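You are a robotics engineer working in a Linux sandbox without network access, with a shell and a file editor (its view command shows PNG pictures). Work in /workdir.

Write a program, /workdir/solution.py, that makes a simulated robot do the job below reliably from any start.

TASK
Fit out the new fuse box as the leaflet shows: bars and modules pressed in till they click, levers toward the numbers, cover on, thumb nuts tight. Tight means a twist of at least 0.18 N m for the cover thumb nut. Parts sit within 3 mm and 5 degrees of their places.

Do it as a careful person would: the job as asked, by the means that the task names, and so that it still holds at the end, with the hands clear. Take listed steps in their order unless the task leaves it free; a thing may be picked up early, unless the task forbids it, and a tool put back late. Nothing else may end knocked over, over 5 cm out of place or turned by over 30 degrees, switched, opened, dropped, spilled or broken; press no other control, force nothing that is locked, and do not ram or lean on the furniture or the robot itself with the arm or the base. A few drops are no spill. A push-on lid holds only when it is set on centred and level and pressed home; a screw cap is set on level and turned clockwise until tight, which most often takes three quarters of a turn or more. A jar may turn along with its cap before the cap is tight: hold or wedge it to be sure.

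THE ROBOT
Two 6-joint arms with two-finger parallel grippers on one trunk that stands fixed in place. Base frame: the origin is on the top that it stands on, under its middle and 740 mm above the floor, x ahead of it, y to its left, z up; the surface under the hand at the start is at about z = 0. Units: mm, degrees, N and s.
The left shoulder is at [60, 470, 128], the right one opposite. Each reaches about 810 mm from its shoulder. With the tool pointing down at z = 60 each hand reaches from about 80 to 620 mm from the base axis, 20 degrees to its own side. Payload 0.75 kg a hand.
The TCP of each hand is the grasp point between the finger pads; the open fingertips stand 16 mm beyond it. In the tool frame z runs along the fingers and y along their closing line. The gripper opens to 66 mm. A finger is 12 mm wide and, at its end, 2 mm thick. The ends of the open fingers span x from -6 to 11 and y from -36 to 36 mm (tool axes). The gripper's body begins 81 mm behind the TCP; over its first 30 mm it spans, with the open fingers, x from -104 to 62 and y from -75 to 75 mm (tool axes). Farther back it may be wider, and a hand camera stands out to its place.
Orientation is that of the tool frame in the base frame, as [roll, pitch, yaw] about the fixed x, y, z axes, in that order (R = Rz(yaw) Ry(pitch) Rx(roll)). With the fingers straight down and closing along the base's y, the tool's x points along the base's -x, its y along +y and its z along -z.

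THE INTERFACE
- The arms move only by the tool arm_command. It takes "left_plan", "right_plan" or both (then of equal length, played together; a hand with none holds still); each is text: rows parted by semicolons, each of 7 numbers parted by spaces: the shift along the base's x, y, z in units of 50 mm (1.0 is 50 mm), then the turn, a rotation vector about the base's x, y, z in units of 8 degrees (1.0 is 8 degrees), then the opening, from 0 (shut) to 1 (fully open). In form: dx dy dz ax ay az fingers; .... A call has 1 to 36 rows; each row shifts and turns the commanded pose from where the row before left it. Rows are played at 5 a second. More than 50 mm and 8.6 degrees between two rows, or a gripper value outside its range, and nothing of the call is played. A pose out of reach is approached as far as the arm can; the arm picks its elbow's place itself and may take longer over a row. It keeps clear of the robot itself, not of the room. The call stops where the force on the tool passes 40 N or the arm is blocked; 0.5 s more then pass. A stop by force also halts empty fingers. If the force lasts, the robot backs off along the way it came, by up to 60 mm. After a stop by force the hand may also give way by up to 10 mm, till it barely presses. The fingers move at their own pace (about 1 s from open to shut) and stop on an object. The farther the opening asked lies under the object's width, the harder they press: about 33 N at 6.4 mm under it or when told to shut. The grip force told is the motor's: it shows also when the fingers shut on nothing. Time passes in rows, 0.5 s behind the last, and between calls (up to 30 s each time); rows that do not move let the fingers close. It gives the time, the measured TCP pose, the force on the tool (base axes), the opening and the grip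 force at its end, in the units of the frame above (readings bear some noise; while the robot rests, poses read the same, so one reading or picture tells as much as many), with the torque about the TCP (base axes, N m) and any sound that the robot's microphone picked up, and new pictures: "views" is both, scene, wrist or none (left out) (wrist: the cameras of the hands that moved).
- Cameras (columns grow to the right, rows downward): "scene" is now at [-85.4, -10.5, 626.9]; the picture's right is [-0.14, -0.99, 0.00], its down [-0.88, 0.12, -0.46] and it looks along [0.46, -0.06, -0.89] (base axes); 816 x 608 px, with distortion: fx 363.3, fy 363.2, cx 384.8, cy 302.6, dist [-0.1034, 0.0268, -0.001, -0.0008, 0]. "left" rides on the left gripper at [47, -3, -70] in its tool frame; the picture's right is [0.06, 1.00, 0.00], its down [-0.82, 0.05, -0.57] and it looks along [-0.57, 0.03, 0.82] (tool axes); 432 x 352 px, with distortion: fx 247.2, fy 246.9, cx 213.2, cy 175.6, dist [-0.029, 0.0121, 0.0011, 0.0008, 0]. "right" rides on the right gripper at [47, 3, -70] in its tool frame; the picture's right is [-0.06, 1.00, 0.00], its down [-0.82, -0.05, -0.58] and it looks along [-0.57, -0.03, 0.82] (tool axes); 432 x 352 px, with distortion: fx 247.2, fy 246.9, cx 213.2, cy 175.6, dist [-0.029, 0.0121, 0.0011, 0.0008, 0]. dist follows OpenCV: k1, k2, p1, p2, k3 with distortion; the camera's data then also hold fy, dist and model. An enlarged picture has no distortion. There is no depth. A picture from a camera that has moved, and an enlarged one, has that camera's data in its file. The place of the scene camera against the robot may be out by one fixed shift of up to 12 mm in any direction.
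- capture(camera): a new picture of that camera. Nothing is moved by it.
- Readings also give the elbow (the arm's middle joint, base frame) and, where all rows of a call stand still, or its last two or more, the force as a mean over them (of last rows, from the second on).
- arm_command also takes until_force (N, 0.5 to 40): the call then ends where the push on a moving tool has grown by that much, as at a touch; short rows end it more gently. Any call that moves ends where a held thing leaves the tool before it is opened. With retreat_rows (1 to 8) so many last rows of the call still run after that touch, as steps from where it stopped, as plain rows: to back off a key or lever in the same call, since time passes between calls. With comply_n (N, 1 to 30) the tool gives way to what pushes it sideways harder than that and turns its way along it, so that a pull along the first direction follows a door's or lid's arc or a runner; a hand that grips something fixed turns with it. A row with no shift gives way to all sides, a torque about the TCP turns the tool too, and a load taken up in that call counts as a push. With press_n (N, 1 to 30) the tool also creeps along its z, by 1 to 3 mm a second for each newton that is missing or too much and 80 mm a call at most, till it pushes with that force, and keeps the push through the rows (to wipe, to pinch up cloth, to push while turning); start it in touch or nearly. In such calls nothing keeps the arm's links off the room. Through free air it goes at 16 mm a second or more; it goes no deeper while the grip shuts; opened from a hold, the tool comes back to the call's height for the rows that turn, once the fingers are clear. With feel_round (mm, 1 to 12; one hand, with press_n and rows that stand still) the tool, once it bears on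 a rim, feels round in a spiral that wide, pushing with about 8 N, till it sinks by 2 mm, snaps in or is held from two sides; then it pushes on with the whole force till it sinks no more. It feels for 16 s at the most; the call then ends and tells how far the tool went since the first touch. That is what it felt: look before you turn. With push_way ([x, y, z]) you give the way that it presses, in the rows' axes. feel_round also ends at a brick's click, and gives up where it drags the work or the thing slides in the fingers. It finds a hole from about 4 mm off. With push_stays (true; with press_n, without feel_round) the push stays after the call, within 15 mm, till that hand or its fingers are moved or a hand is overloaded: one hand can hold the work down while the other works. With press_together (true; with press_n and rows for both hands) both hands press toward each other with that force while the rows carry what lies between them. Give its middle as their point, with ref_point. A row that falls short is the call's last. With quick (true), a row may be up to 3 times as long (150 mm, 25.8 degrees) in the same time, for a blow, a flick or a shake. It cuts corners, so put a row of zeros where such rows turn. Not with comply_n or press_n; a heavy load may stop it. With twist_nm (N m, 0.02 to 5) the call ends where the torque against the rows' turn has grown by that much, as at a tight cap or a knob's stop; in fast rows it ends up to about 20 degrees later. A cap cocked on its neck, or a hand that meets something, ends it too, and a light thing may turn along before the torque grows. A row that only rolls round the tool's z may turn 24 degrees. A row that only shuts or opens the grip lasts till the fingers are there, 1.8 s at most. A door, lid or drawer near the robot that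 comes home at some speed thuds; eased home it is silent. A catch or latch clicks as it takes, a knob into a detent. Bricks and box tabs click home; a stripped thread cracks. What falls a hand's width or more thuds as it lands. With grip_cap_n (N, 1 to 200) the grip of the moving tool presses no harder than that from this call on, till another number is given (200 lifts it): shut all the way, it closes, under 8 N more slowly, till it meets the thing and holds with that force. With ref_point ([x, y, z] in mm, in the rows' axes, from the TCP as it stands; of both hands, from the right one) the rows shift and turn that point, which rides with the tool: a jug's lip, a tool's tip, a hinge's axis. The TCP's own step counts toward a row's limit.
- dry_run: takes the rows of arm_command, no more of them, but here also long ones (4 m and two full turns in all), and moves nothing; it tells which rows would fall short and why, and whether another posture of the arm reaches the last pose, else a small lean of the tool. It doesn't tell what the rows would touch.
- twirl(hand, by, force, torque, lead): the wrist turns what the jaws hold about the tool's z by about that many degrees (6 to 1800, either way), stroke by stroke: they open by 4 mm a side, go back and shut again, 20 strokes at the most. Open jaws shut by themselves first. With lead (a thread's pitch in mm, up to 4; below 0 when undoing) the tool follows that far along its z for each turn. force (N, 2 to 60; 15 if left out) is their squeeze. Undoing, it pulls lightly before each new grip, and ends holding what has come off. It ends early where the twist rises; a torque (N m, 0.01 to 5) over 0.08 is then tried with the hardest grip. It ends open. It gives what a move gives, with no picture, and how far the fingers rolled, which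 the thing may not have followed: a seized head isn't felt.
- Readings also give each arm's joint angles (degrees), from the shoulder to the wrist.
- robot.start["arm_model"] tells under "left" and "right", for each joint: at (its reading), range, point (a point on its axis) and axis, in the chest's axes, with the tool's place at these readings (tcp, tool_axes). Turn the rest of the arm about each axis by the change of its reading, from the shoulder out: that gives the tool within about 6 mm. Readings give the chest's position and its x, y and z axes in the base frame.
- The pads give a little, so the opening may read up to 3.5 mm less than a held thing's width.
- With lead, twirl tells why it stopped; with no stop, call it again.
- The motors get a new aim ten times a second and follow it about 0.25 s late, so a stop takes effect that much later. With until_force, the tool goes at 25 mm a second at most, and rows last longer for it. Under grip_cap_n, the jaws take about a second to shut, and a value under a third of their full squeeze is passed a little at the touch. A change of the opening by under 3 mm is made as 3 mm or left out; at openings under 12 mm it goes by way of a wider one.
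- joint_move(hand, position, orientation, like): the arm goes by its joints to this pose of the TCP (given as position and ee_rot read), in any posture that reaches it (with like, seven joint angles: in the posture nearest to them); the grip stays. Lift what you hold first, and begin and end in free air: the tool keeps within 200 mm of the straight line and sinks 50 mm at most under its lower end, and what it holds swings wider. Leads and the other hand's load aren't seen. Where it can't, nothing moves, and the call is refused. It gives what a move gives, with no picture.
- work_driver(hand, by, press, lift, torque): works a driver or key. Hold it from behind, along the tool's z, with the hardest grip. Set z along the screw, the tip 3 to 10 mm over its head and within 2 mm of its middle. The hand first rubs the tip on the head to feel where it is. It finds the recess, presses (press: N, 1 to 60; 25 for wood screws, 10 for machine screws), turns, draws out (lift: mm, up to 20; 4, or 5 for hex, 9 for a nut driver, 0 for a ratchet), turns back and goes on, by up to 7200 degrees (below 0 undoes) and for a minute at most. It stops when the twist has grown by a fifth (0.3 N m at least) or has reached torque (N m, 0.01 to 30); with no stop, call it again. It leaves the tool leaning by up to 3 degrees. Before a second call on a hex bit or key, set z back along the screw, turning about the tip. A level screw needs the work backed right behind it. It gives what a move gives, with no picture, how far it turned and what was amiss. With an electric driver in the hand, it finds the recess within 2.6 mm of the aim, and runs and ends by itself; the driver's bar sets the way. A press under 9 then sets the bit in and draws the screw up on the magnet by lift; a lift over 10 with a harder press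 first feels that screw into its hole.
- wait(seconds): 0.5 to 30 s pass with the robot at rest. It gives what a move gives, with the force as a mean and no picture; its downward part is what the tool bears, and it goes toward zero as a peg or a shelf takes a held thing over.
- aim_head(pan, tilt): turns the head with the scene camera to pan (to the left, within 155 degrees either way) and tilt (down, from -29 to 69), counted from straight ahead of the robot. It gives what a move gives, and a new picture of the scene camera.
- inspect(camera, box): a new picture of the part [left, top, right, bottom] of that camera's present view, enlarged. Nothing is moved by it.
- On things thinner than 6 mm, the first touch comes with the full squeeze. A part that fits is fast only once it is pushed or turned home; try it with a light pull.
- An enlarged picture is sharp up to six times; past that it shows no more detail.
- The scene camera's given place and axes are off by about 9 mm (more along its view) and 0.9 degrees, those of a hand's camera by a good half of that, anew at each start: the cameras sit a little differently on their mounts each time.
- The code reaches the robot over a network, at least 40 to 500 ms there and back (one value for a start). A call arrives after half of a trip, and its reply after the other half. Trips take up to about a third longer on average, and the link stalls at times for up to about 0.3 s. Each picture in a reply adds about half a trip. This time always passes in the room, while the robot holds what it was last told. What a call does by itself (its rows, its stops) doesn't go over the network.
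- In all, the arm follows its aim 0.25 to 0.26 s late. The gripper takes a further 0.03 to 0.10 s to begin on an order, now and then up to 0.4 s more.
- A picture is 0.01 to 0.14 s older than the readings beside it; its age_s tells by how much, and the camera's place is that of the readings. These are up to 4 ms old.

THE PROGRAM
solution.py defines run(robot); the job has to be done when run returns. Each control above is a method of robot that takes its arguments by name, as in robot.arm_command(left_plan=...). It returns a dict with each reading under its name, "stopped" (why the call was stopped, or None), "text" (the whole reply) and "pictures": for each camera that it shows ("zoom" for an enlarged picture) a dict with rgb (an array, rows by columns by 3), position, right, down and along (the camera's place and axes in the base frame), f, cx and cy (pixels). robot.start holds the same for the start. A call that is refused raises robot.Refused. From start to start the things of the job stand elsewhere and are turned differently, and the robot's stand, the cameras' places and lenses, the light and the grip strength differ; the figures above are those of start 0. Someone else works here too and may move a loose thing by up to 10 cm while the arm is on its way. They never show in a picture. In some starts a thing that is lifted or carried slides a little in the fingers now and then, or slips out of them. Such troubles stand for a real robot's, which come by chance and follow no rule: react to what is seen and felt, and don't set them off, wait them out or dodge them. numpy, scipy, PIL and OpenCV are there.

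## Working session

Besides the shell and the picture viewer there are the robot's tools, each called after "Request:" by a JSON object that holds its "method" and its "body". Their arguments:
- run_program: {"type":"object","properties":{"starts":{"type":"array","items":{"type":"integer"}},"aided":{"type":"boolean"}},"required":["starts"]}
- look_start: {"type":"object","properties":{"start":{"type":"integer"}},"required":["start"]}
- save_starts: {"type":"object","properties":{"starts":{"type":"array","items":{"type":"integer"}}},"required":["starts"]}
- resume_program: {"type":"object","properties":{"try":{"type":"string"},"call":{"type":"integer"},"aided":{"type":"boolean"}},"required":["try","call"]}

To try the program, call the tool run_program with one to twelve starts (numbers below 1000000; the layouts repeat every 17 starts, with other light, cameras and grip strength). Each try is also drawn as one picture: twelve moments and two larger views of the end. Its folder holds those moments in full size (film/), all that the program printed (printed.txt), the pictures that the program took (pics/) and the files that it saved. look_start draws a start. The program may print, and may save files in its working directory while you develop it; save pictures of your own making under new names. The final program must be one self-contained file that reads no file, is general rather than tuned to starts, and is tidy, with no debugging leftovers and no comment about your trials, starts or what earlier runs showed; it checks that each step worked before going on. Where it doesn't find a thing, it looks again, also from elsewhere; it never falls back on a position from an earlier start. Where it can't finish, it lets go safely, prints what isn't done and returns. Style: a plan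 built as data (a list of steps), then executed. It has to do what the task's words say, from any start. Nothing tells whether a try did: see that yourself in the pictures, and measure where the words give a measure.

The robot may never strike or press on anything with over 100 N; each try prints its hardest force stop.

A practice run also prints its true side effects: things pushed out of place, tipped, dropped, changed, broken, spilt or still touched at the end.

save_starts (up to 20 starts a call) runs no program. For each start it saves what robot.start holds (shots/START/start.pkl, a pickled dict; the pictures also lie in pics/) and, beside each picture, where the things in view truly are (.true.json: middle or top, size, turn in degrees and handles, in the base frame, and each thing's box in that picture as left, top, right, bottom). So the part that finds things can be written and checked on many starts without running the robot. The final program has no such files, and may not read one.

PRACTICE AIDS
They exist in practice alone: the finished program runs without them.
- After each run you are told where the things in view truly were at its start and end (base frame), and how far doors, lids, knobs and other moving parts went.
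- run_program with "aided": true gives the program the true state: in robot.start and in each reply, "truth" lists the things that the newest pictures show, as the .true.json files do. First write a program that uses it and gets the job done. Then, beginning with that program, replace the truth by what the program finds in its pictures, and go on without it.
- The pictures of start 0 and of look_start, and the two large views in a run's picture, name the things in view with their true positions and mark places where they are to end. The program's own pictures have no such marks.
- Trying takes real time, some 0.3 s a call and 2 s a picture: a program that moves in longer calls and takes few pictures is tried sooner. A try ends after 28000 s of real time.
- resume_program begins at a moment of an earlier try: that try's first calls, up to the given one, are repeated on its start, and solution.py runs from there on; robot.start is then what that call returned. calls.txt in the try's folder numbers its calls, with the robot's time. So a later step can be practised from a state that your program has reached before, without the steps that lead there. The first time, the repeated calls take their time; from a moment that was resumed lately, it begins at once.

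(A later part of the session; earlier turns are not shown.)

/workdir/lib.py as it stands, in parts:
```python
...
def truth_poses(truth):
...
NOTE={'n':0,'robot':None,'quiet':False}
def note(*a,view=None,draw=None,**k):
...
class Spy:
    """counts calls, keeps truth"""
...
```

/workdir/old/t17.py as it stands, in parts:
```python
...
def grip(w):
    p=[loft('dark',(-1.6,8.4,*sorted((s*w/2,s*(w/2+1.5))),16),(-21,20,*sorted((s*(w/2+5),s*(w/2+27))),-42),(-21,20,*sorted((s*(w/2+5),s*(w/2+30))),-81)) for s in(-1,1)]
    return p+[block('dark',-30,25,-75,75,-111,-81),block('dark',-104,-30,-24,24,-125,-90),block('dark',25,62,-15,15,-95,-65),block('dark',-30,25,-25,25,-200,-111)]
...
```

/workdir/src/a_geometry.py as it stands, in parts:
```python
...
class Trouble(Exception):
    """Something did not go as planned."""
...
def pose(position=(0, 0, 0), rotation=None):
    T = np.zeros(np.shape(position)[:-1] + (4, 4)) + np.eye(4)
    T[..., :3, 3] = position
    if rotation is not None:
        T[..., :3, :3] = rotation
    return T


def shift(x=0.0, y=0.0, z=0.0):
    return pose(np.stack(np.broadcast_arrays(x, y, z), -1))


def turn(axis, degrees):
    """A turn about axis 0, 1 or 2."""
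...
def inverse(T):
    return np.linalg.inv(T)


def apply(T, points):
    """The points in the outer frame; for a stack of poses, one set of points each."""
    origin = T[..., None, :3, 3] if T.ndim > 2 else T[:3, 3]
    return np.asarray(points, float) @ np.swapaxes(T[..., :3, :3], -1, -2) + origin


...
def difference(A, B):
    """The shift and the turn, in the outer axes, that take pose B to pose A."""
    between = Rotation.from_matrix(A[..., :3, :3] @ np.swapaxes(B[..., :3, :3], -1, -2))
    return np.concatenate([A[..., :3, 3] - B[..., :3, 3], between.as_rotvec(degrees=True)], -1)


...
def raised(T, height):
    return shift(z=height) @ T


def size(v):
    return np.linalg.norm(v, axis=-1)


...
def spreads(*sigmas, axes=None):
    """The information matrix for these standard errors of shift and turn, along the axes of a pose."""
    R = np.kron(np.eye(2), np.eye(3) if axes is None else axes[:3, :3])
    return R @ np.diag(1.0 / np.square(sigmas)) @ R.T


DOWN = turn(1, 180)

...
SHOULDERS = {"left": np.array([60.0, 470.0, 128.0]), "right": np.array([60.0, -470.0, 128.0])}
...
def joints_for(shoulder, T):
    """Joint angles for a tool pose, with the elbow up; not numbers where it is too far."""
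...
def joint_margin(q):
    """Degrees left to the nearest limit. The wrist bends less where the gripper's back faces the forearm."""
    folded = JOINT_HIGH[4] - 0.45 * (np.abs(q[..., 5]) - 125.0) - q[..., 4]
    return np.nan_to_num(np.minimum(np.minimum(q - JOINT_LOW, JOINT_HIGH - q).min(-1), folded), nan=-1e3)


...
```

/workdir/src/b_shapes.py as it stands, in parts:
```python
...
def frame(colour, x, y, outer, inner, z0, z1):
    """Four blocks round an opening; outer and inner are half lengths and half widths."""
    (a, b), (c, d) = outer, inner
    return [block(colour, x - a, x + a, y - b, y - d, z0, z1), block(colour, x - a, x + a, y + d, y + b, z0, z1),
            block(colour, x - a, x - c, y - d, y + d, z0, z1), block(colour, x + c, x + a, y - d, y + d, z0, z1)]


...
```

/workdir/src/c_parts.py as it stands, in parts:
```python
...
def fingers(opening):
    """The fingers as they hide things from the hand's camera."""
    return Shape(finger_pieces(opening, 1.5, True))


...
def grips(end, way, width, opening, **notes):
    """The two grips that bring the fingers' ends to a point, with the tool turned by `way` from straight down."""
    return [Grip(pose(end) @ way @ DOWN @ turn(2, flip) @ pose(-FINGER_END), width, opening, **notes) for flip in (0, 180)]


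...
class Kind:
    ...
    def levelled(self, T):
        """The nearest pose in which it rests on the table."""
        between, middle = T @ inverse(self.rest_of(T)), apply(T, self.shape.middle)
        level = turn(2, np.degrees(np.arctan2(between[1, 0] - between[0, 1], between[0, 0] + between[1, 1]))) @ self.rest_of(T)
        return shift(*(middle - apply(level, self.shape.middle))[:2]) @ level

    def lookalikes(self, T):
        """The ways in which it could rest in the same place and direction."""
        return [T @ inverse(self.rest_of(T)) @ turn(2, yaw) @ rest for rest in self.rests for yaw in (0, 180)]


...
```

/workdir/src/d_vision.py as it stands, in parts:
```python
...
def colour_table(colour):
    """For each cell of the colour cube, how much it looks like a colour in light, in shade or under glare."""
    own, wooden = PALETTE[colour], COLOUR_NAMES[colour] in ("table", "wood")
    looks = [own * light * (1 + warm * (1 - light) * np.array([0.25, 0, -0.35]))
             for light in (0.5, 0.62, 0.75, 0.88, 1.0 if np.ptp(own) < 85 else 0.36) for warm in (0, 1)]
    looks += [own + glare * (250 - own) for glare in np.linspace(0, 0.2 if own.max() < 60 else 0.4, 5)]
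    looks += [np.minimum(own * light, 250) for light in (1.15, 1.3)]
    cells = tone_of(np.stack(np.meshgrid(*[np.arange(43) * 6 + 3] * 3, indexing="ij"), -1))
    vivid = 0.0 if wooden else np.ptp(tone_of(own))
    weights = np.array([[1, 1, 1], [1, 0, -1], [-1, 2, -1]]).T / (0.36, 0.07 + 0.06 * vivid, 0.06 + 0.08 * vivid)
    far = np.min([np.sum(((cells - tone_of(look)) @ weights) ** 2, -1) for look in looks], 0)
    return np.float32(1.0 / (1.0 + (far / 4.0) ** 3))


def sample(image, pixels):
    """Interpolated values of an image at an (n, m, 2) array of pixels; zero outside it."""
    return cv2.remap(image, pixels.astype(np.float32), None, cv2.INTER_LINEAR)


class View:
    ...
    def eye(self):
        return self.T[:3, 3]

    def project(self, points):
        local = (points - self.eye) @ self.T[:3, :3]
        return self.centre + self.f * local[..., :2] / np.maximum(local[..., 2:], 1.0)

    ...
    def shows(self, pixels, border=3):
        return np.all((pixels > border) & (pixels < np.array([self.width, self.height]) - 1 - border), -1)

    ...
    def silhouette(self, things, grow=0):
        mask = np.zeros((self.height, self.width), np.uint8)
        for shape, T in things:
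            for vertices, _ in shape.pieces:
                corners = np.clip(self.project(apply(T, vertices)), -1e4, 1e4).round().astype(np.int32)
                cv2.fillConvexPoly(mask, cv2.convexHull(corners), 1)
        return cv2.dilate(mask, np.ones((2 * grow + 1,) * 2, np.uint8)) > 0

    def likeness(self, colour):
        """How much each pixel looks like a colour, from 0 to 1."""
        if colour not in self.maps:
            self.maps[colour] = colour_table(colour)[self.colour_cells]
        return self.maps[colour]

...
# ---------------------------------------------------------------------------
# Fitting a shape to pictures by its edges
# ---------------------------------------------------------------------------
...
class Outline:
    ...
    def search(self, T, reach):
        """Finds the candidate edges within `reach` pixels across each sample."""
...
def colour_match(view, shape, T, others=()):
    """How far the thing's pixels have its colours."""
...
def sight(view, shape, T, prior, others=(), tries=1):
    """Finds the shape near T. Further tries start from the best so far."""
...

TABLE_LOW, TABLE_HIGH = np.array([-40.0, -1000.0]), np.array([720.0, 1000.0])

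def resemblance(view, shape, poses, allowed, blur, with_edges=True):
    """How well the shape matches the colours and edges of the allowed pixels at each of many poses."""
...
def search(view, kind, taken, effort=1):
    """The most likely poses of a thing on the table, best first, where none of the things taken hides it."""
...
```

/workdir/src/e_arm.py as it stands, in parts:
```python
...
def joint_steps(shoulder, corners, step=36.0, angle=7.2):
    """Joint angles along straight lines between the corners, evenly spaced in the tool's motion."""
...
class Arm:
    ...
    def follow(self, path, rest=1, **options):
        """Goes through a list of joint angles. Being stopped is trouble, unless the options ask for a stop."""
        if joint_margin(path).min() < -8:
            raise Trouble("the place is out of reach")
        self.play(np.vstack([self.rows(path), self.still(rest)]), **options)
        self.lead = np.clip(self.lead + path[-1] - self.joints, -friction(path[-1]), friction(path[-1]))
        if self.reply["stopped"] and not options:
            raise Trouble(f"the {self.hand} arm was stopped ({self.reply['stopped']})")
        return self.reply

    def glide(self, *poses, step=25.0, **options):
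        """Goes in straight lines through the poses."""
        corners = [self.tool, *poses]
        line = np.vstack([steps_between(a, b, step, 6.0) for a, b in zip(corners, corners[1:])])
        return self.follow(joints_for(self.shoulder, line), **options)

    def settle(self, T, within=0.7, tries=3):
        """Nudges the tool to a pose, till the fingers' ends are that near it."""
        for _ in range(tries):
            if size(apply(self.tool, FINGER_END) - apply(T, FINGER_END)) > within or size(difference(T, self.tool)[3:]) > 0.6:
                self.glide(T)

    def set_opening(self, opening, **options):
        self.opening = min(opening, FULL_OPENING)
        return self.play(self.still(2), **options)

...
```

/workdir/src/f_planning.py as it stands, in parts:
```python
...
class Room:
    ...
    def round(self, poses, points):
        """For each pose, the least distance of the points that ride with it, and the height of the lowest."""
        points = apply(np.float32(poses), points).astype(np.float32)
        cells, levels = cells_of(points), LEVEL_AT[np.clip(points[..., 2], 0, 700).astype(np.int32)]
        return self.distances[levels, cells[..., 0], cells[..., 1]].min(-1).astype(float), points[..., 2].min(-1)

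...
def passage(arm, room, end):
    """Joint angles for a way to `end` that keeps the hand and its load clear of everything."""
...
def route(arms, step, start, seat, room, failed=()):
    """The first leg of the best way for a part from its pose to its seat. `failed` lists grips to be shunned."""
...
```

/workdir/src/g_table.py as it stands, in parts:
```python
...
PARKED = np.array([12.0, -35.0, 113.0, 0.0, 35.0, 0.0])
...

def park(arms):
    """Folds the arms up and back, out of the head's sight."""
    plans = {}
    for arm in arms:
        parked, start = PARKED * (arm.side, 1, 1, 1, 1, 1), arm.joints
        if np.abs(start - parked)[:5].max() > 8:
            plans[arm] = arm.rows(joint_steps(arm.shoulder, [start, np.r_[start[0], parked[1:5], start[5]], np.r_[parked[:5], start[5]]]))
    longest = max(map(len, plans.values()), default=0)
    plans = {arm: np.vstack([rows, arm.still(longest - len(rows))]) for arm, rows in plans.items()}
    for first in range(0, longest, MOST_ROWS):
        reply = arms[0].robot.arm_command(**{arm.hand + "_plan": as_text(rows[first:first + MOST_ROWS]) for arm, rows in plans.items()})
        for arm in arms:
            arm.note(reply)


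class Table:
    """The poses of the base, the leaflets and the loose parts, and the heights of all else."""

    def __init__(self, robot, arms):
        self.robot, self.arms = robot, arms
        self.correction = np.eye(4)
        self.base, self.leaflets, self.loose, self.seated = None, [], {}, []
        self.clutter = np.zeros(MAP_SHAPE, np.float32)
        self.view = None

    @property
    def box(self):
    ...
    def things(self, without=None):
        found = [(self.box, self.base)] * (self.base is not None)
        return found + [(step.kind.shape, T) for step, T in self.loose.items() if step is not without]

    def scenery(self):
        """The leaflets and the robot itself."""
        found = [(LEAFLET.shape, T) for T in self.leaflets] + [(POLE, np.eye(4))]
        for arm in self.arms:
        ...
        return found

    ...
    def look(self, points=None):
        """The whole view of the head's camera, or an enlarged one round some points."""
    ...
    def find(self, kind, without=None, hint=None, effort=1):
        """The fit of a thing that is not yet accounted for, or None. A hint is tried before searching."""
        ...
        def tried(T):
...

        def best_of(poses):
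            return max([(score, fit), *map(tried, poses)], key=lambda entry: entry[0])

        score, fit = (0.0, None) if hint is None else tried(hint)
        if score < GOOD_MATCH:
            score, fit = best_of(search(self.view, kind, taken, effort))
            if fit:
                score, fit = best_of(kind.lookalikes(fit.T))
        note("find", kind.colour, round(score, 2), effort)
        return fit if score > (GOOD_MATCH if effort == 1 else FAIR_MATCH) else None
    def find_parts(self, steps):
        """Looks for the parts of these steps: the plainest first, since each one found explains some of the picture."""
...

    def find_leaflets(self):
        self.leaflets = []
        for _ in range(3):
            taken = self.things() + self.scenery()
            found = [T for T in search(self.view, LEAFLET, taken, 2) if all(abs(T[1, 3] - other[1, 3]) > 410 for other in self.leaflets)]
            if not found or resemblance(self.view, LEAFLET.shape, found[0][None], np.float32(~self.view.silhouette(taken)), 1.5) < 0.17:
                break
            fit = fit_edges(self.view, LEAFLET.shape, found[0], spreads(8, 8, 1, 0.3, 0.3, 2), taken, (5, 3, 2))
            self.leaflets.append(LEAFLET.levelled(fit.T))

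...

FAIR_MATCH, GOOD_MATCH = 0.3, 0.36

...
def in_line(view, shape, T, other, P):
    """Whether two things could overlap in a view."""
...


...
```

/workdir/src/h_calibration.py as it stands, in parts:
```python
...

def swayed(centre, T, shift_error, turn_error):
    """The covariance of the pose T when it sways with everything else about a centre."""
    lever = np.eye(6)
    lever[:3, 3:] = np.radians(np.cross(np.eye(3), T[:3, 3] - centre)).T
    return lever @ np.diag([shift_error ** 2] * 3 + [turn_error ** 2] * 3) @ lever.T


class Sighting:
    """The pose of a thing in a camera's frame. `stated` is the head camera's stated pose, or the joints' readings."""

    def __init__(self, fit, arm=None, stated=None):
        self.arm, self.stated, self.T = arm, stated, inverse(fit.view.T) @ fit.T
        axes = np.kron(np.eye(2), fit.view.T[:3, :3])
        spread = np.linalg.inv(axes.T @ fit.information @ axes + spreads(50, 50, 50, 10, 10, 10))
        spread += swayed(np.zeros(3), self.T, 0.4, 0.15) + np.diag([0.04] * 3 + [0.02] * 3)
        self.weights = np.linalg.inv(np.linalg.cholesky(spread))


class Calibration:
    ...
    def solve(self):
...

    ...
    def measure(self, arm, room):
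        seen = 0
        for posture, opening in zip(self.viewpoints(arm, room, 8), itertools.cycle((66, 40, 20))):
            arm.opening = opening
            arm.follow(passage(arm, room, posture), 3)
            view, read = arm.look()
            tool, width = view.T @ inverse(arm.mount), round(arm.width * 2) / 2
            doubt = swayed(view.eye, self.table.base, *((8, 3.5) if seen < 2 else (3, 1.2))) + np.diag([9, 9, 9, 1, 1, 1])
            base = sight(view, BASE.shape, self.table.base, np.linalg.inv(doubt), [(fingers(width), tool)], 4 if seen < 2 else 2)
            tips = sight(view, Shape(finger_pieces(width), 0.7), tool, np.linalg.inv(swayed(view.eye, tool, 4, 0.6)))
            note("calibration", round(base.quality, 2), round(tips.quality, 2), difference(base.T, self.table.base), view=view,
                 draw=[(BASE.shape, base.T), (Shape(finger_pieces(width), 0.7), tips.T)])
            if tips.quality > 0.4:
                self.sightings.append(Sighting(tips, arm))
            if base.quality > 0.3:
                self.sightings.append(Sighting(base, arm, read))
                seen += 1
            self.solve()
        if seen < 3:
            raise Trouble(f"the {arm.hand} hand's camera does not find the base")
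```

View /workdir/view/a.png

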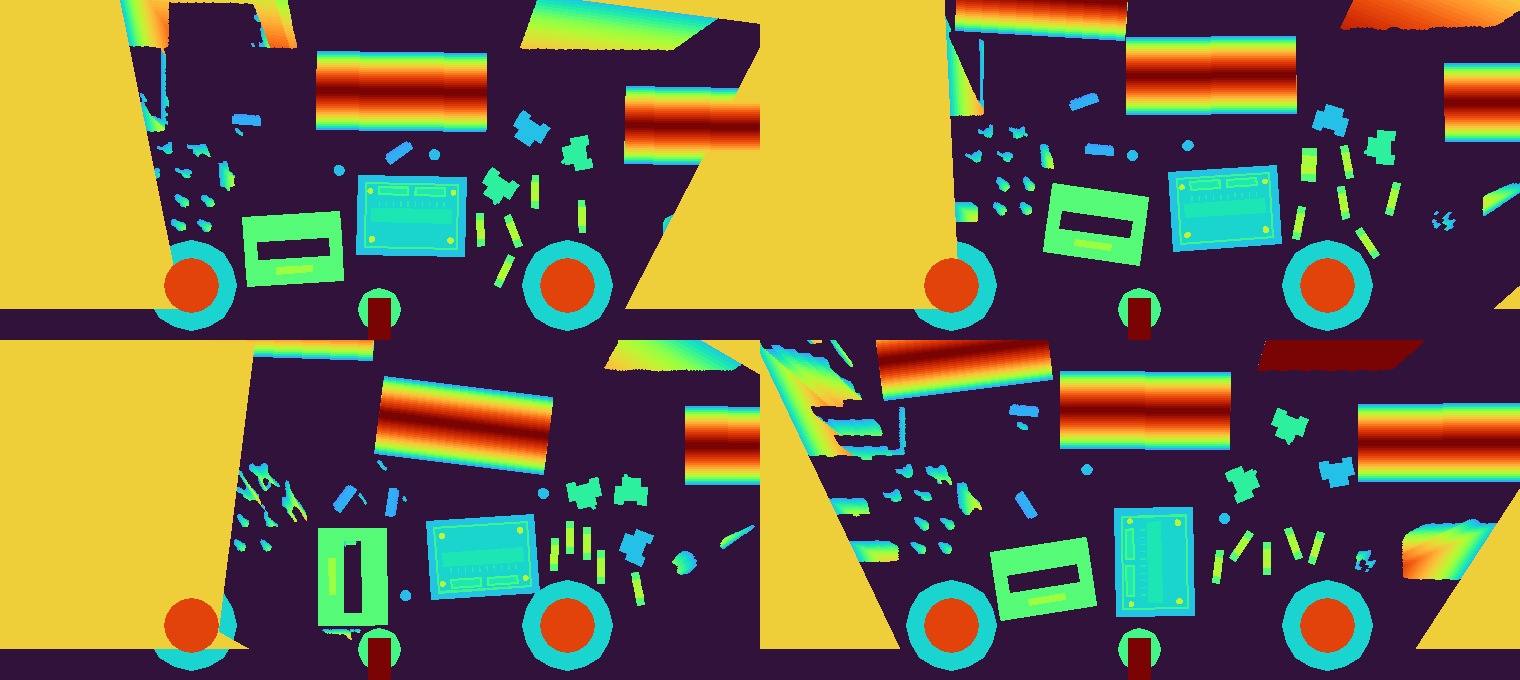

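```bash
cd /workdir && python3 - <<'EOF'
p='src/g_table.py';s=open(p).read()
s=s.replace('''        def best_of(poses):
            return max([(score, fit), *map(tried, poses)], key=lambda entry: entry[0])

        score, fit = (0.0, None) if hint is None else tried(hint)
        if score < GOOD_MATCH:
            score, fit = best_of(search(self.view, kind, taken, effort))
            if fit:
                score, fit = best_of(kind.lookalikes(fit.T))
''','''        def rank(entry):
            """Between poses that look the same, the hint's holds, or else the first way of lying."""
            score, fit = entry
            if fit and hint is not None and size(difference(fit.T, hint)[3:]) < 30:
                return score + 0.06
            return score - 0.04 * (bool(fit) and fit.T[2, 0] < -0.5)

        score, fit = (0.0, None) if hint is None else tried(hint)
        if score < GOOD_MATCH:
            score, fit = max([(score, fit), *map(tried, search(self.view, kind, taken, effort))], key=rank)
        if fit:
            score, fit = max([(score, fit), *map(tried, kind.lookalikes(fit.T))], key=rank)
''')
a=s.index('    def find_leaflets(self):');b=s.index('FAIR_MATCH, GOOD')
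s=s[:a]+'''    def face(self, pan):
        """Turns the head, unless it looks that way, and takes a new picture."""
        if abs(pan - self.pan) > 1:
            self.robot.aim_head(pan=pan, tilt=self.tilt)
        self.pan = pan
        self.view = self.look()

    def find_leaflets(self):
        """Adds the leaflets in view that stand within reach."""
        for _ in range(3):
            taken = self.things() + self.scenery()
            found = [T for T in search(self.view, LEAFLET, taken, 2)
                     if T[0, 3] < TABLE_HIGH[0] and all(abs(T[1, 3] - other[1, 3]) > 410 for other in self.leaflets)]
            if not found or resemblance(self.view, LEAFLET.shape, found[0][None], np.float32(~self.view.silhouette(taken)), 1.5) < 0.24:
                break
            prior = spreads(8, 8, 1, 0.3, 0.3, 2)
            fits = [sight(self.view, LEAFLET.shape, T, prior, taken) for T in found[:3] if size(T[:3, 3] - found[0][:3, 3]) < 40]
            self.leaflets.append(LEAFLET.levelled(max(fits, key=lambda fit: fit.quality).T))

    def map_clutter(self, views):
        """Whatever else hides the table may reach as high over each cell as it does in the pictures."""
        points = np.dstack([MAP_LOW + CELL * np.moveaxis(np.indices(MAP_SHAPE), 0, -1), np.zeros(MAP_SHAPE)])
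        self.clutter, seen, levels = np.zeros(MAP_SHAPE, np.float32), points[..., 0] < 0, np.arange(0, 270, 5)
        for view in views:
            wooden = (view.likeness(0) > 0.3) & (view.tone[..., 0] - view.tone[..., 2] > 0.19)
            other = np.uint8((view.ground == 0) & ~wooden & ~view.silhouette(self.things() + self.scenery(), 5))
            other = cv2.morphologyEx(cv2.morphologyEx(other, cv2.MORPH_OPEN, np.ones((2, 2))), cv2.MORPH_CLOSE, np.ones((7, 7)))
            other = np.float32(cv2.dilate(other, np.ones((3, 3))))
            fresh = view.shows(view.project(points), 12) & ~seen
            cells = np.argwhere(fresh & (sample(other, view.project(points)) > 0.5))
            for part in np.array_split(cells, 1 + len(cells) // 10000) if len(cells) else ():
                columns = view.project(points[tuple(part.T)][:, None] + np.outer(levels, (0, 0, 1)))
                covered = (sample(other, columns) > 0.5) | ~view.shows(columns, 0)
                self.clutter[tuple(part.T)] = 8 + 5 * np.cumprod(covered, 1).sum(1)
            seen |= fresh
        self.clutter[~seen] = 100


'''+s[b:]
s=s.replace('''        self.view = None

''','''        self.view, (self.pan, self.tilt) = None, robot.start["head pan, tilt"]
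        self.pans = (self.pan, 42.0, -42.0)

''')
a=s.index('def park(arms)');b=s.index('class Table')
s=s[:a]+'''def park(arms, room=None):
    """Folds the arms up and back, out of the head's sight. Without a map they draw straight back first."""
    for arm in arms:
        start = arm.joints
        parked = np.r_[PARKED[0] * arm.side, PARKED[1:5], np.clip(start[5], -100, 100)]
        if np.abs(start - parked)[:5].max() > 8:
            back = np.r_[start[0], -25, 95, 0, 75, start[5]]
            arm.follow(passage(arm, room, parked) if room else joint_steps(arm.shoulder, [start, back, parked]), 0)


'''+s[b:]
open(p,'w').write(s)
p='src/d_vision.py';s=open(p).read()
s=s.replace("1.0 if np.ptp(own) < 85 else 0.36)","1.0 if np.ptp(own) < 50 else 0.38)").replace("np.array([720.0, 1000.0])","np.array([700.0, 1000.0])")
open(p,'w').write(s)
EOF
cat > src/i_job.py <<'EOF'


# ---------------------------------------------------------------------------
# The job
# ---------------------------------------------------------------------------

@dataclass
class Load:
    """A part in a hand, and its pose in the tool's frame."""
    step: Step
    grip: Grip
    in_hand: np.ndarray

    @property
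    def shape(self):
        return self.step.kind.shape


class Job:
    def __init__(self, robot):
        self.robot, self.arms = robot, [Arm(robot, hand) for hand in SHOULDERS]
        self.table = Table(robot, self.arms)
        self.failed_grips = []

    # Getting to know the table

    def prepare(self):
        table = self.table
        park(self.arms)
        base = self.find_base()
        calibration = Calibration(table, base)
        calibration.solve()
        self.survey()
        room = table.room()
        for arm in self.arms:
            calibration.measure(arm, room)
            park([arm], room)
        note("calibrated", calibration.values, table.base[:3, 3])
        self.survey()

    def find_base(self):
        for effort, pan in itertools.product((2, 4), self.table.pans):
            self.table.face(pan)
            fit = self.table.find(BASE, effort=effort)
            if fit:
                return fit
        raise Trouble("the base is not found")

    def survey(self):
        table, views = self.table, []
        table.leaflets = []
        for pan in table.pans:
            table.face(pan)
            table.find_leaflets()
            table.find_parts([step for step in PLAN if step not in table.seated and (not views or step not in table.loose)])
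            views.append(table.view)
            note("survey", pan, len(table.leaflets), view=table.view, draw=table.things() + [(LEAFLET.shape, T) for T in table.leaflets])
        table.map_clutter(views)
        table.face(table.pans[0])

    def look_again(self, step):
        """Has the head find the part anew, and any other that is no longer where it was."""
        table = self.table
        park(self.arms, table.room())
        for pan in table.pans:
            table.face(pan)
            table.find_parts([step])
            if step in table.loose:
                return
        raise Trouble("it is not found")

    # Moving parts

    def hover(self, arm, T, heights, room):
        """Goes to the greatest height over a pose that the arm can reach."""
        park([other for other in self.arms if other is not arm], room)
        postures = joints_for(arm.shoulder, raised(T, np.array(heights, float)))
        if joint_margin(postures).max() < -2:
            raise Trouble("the place is out of reach")
        arm.follow(passage(arm, room, postures[np.argmax(joint_margin(postures) > min(2, joint_margin(postures).max() - 0.01))]), 2)

    def rise(self, arm, height):
        tool = arm.tool
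        heights = np.arange(height, 0, -5.0)
        heights = heights[joint_margin(joints_for(arm.shoulder, raised(tool, heights))) > -3]
        if len(heights):
            arm.glide(raised(tool, heights[0]), rest=0)

    def sight_loose(self, arm, step, T, doubt):
        """The pose of a loose part near T, as the hand's camera sees it."""
        view, _ = arm.look()
        kind, tool = step.kind, view.T @ inverse(arm.mount)
        others = [(shape, P) for shape, P in self.table.things(step) if in_line(view, shape, P, kind.shape, T)]
        others.append((fingers(round(arm.width)), tool))
        level = raised(kind.levelled(T), np.clip(T[2, 3] - kind.levelled(T)[2, 3], -4, 4))
        prior = spreads(doubt, doubt, 2.0, 0.6, 0.6, 0.2 if kind is NUT else doubt * 0.7)
        fit = sight(view, kind.shape, level, prior, others, 2 if doubt > 3 else 1)
        colours = colour_match(view, kind.shape, fit.T, others)
        note("loose", step.name, fit.quality, colours, difference(fit.T, T), view=view, draw=[(kind.shape, fit.T), others[-1]])
        if fit.quality * np.sqrt(max(colours, 0)) < 0.2:
            raise Trouble("it is not where it was seen")
        return fit.T

    def sight_load(self, arm, view, doubt=1.0):
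        """Sees how the part sits in the hand."""
        load, tool = arm.load, view.T @ inverse(arm.mount)
        if abs(arm.width - load.grip.width + 1) > 4.5:
            arm.load = None
            raise Trouble("it is not between the fingers")
        T, others = tool @ load.in_hand, [(fingers(round(arm.width)), tool)]
        held = spreads(1.5 * doubt, 0.6, 1.5 * doubt, 0.8, 3 * doubt, 0.8, axes=tool)
        prior = np.linalg.inv(swayed_in(np.linalg.inv(held), apply(tool, FINGER_END), T))
        fit = sight(view, load.shape, T, prior, others)
        note("load", fit.quality, arm.width, difference(inverse(tool) @ fit.T, load.in_hand), view=view, draw=[(load.shape, fit.T), others[0]])
        load.in_hand = inverse(tool) @ fit.T
        return fit

    def pick(self, step, arm, grip):
        table = self.table
        T, arm.opening = table.loose[step], grip.opening
        self.hover(arm, T @ grip.T, (90, 75, 60, 45), table.room())
        for height, doubt in ((28, 6), (10, 2), (0, 1.5)):
            T = self.sight_loose(arm, step, T, doubt)
            arm.glide(raised(T @ grip.T, height), rest=2)
            arm.settle(raised(T @ grip.T, height), 1.2 if height > 10 else 0.7)
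            note("at", height, difference(arm.tool, raised(T @ grip.T, height)), arm.reply[arm.hand + "_force"])
        T = self.sight_loose(arm, step, T, 1.5)
        note("grip", difference(inverse(T) @ arm.tool, grip.T))
        arm.set_opening(0)
        arm.load = Load(step, grip, inverse(arm.tool) @ T)
        arm.load.in_hand[1, 3] = inverse(grip.T)[1, 3]
        table.loose[step] = step.kind.levelled(T)
        self.rise(arm, 85)
        self.sight_load(arm, arm.look()[0], 2)
        del table.loose[step]

    def set_down(self, arm, T):
        load, table = arm.load, self.table
        self.hover(arm, T @ inverse(load.in_hand), (70, 55, 40), table.room())
        self.sight_load(arm, arm.look()[0], 2)
        tool = T @ inverse(load.in_hand)
        arm.glide(raised(tool, 8))
        arm.glide(raised(tool, -2.5), step=4)
        note("down", difference(arm.tool, tool), arm.reply[arm.hand + "_force"])
        arm.set_opening(load.grip.opening)
        arm.load, table.loose[load.step] = None, T
        arm.glide(raised(tool, 25), step=12)
        self.rise(arm, 55)
        table.loose[load.step] = load.step.kind.levelled(self.sight_loose(arm, load.step, T, 4))

    def fetch(self, step):
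        """Brings the part, by way of other places if need be, into a hand that can seat it."""
        table = self.table
        for _ in range(6):
            leg = route(self.arms, step, table.loose[step], table.base @ step.seat, table.room(step), self.failed_grips)
            note("leg", step.name, leg.arm.hand, step.kind.grips.index(leg.grip), leg.cost, leg.final, leg.to[:3, 3], leg.to[2, :3])
            self.pick(step, leg.arm, leg.grip)
            if leg.final:
                return leg
            self.set_down(leg.arm, leg.to)
        raise Trouble("it does not get nearer to its seat")

    # Seating parts

    def sight_base(self, arm, view, doubt):
        table, tool = self.table, view.T @ inverse(arm.mount)
        others = [(fingers(round(arm.width)), tool)] + ([(arm.load.shape, tool @ arm.load.in_hand)] if arm.load else [])
        prior = spreads(doubt, doubt, doubt, 0.5, 0.5, doubt / 3)
        fit = sight(view, table.box, self.seen_base, prior, others, 2 if doubt > 2 else 1)
        note("base", fit.quality, difference(fit.T, self.seen_base), view=view, draw=[(table.box, fit.T), *others])
        if fit.quality < 0.25:
            raise Trouble("the base is not where it was seen")
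        self.seen_base = fit.T
        return fit.T

    def offset(self, arm, seat, doubt=1.5):
        """How far the held part is off its seat, in the base's axes."""
        view, _ = arm.look()
        part = self.sight_load(arm, view).T
        return difference(inverse(self.sight_base(arm, view, doubt)) @ part, seat)

    def line_up(self, arm, seat, wanted, within, tries=4):
        """Brings the held part to a shift from its seat."""
        for _ in range(tries):
            goal = self.seen_base @ pose(wanted) @ seat @ inverse(arm.load.in_hand)
            arm.glide(goal, rest=2, step=15)
            off = self.offset(arm, seat) - np.r_[wanted, 0, 0, 0]
            note("line", np.array(wanted), off)
            if size(off[:2]) < within and abs(off[2]) < 2 and size(off[3:]) < 1.2:
                break

    def approach(self, leg):
        arm, table = leg.arm, self.table
        step, seat = arm.load.step, inverse(table.base) @ leg.to
        self.seen_base = table.base
        aside = 3.5 * (step.fastening == "module" and any(done.fastening == "module" for done in table.seated))
        self.hover(arm, table.base @ shift(aside) @ seat @ inverse(arm.load.in_hand), (step.lift + 12, step.lift + 6, step.lift), table.room())
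        note("hover", self.offset(arm, seat, 4))
        return seat, aside


def swayed_in(covariance, centre, T):
    """The covariance of the pose T, given that of a frame at `centre` with which it moves."""
    lever = np.eye(6)
    lever[:3, 3:] = np.radians(np.cross(np.eye(3), T[:3, 3] - centre)).T
    return lever @ covariance @ lever.T
EOF
python3 - <<'EOF'
p='/workdir/src/h_calibration.py';s=open(p).read()
a=s.index('def swayed(');b=s.index('class Sighting')
s=s[:a]+s[b:]
s=s.replace('swayed(np.zeros(3), self.T, 0.4, 0.15)','swayed(np.zeros(3), self.T, evenly(0.4, 0.15))').replace('*((8, 3.5) if seen < 2 else (3, 1.2)))','evenly(8, 3.5) if seen < 2 else evenly(3, 1.2))').replace('swayed(view.eye, tool, 4, 0.6)','swayed(view.eye, tool, evenly(4, 0.6))')
open(p,'w').write(s)
p='/workdir/src/i_job.py';s=open(p).read()
s=s[:s.index('\n\ndef swayed_in')].replace('swayed_in(np.linalg.inv(held), apply(tool, FINGER_END), T)','swayed(apply(tool, FINGER_END), T, held)')
open(p,'w').write(s)
p='/workdir/src/a_geometry.py';s=open(p).read()
s=s.replace('''DOWN = turn(1, 180)''','''def evenly(shift_error, turn_error):
    return spreads(*[shift_error] * 3, *[turn_error] * 3)


def swayed(centre, T, information):
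    """The covariance of the pose T when it moves with a frame at `centre`, whose pose is known that well."""
    lever = np.eye(6)
    lever[:3, 3:] = np.radians(np.cross(np.eye(3), T[:3, 3] - centre)).T
    return lever @ np.linalg.inv(information) @ lever.T


DOWN = turn(1, 180)''')
open(p,'w').write(s)
EOF
cat >> lib.py <<'EOF'
def save(job,tag):
    t=job.table;r=NOTE['robot']
    S=dict(arms=[dict(offsets=a.offsets,shoulder=a.shoulder,mount=a.mount,read_mount=a.read_mount,opening=a.opening,lead=a.lead,reply={k:v for k,v in a.reply.items() if k!='pictures'},
        load=a.load and (PLAN.index(a.load.step),a.load.step.kind.grips.index(a.load.grip),a.load.in_hand)) for a in job.arms],start=r.start,
        table=dict(correction=t.correction,base=t.base,leaflets=t.leaflets,clutter=t.clutter,pan=t.pan,tilt=t.tilt,pans=t.pans),loose={PLAN.index(s):T for s,T in t.loose.items()},seated=[PLAN.index(s) for s in t.seated],
        calls=r.calls,seen_base=getattr(job,'seen_base',None))
    pickle.dump(S,open(f'state_{tag}.pkl','wb'));note('STATE',tag,'call',r.calls)
def restore(robot,path):
    S=pickle.load(open(path,'rb'));robot.start=S['start'];robot.calls=S['calls'];job=Job(robot)
    for a,d in zip(job.arms,S['arms']):
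        a.__dict__.update(d)
        if d['load']: st=PLAN[d['load'][0]];a.load=Load(st,st.kind.grips[d['load'][1]],d['load'][2])
    job.table.__dict__.update(S['table']);job.table.loose={PLAN[k]:T for k,T in S['loose'].items()};job.table.seated=[PLAN[k] for k in S['seated']];job.seen_base=S['seen_base']
    return job
EOF
cat > solution.py <<'EOF'
import sys; sys.path.insert(0,'/workdir')
from lib import *
def run(robot):
    robot=Spy(robot);job=Job(robot);job.prepare();save(job,'prep');P=truth_poses(robot.start['truth'])
    note('baseerr',difference(job.table.base,P['base']))
    for st,T in job.table.loose.items(): note('err',st.name,difference(T,P[st.name]))
    st=PLAN[4];leg=job.fetch(st);seat,aside=job.approach(leg);job.line_up(leg.arm,seat,(0,0,30),1.5);job.line_up(leg.arm,seat,(0,0,13),0.5);save(job,'lined')
EOF
```

```text
(no output)
```

Request:
{"method": "run_program", "body": {"starts": [48], "aided": true}}

```text
start 48: the program ran to its end; ended at 202 s after 148 calls; force stops 0; side effects: unit lights is still touched; picture: runs/014_start48/film.png
truly, at the start (base frame, mm): fuse box base middle [263.0, -30.0, 42.0], turned -88.0 degrees; fuse box cover middle [225.0, 258.0, 31.0], turned -84.0 degrees; neutral terminal bar middle [399.0, 320.0, 7.0], turned 138.0 degrees; earth terminal bar middle [405.0, 167.0, 7.0], turned 98.0 degrees; main switch middle [515.0, -284.0, 18.0], turned 0.0 degrees; earth leakage switch middle [399.0, -468.0, 18.0], turned 1.0 degrees; circuit breaker middle [164.0, -336.0, 37.0], turned -74.0 degrees; circuit breaker middle [214.0, -209.0, 37.0], turned -69.0 degrees; circuit breaker middle [244.0, -435.0, 37.0], turned -68.0 degrees; circuit breaker middle [289.0, -325.0, 37.0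], turned -108.0 degrees; circuit breaker middle [266.0, -375.0, 37.0], turned -90.0 degrees; blank module middle [422.0, -308.0, 9.0], turned -175.0 degrees; cover thumb nut middle [439.0, 4.0, 9.0], turned 30.0 degrees; cover thumb nut middle [365.0, 246.0, 9.0], turned 90.0 degrees; fuse box leaflet middle [589.0, -5.0, 133.0], turned -90.0 degrees; stripped gear middle [220.0, -560.0, 10.0], turned -90.0 degrees
truly, at the end (base frame, mm): fuse box base middle [263.0, -30.0, 42.0], turned -88.0 degrees; fuse box cover middle [225.0, 258.0, 31.0], turned -84.0 degrees; neutral terminal bar middle [399.0, 320.0, 7.0], turned 138.0 degrees; earth terminal bar middle [405.0, 167.0, 7.0], turned 98.0 degrees; main switch middle [515.0, -284.0, 18.0], turned 0.0 degrees; earth leakage switch middle [399.0, -468.0, 18.0], turned 1.0 degrees; circuit breaker middle [262.0, -25.0, 73.0], turned -88.0 degrees; circuit breaker middle [214.0, -209.0, 37.0], turned -69.0 degrees; circuit breaker middle [244.0, -435.0, 37.0], turned -68.0 degrees; circuit breaker middle [289.0, -325.0, 37.0], turned -108.0 degrees; circuit breaker middle [266.0, -375.0, 37.0], turned -90.0 degrees; blank module middle [422.0, -308.0, 9.0], turned -175.0 degrees; cover thumb nut middle [439.0, 4.0, 9.0], turned 30.0 degrees; cover thumb nut middle [365.0, 246.0, 9.0], turned 90.0 degrees; fuse box leaflet middle [589.0, -5.0, 133.0], turned -90.0 degrees; wing nut middle [380.0, 525.0, 11.0], turned -98.0 degrees
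/workdir/src/f_planning.py:39: RuntimeWarning: overflow encountered in multiply
  beside = cv2.distanceTransform(np.uint8(heights <= level), cv2.DIST_L2, 3) * CELL
```

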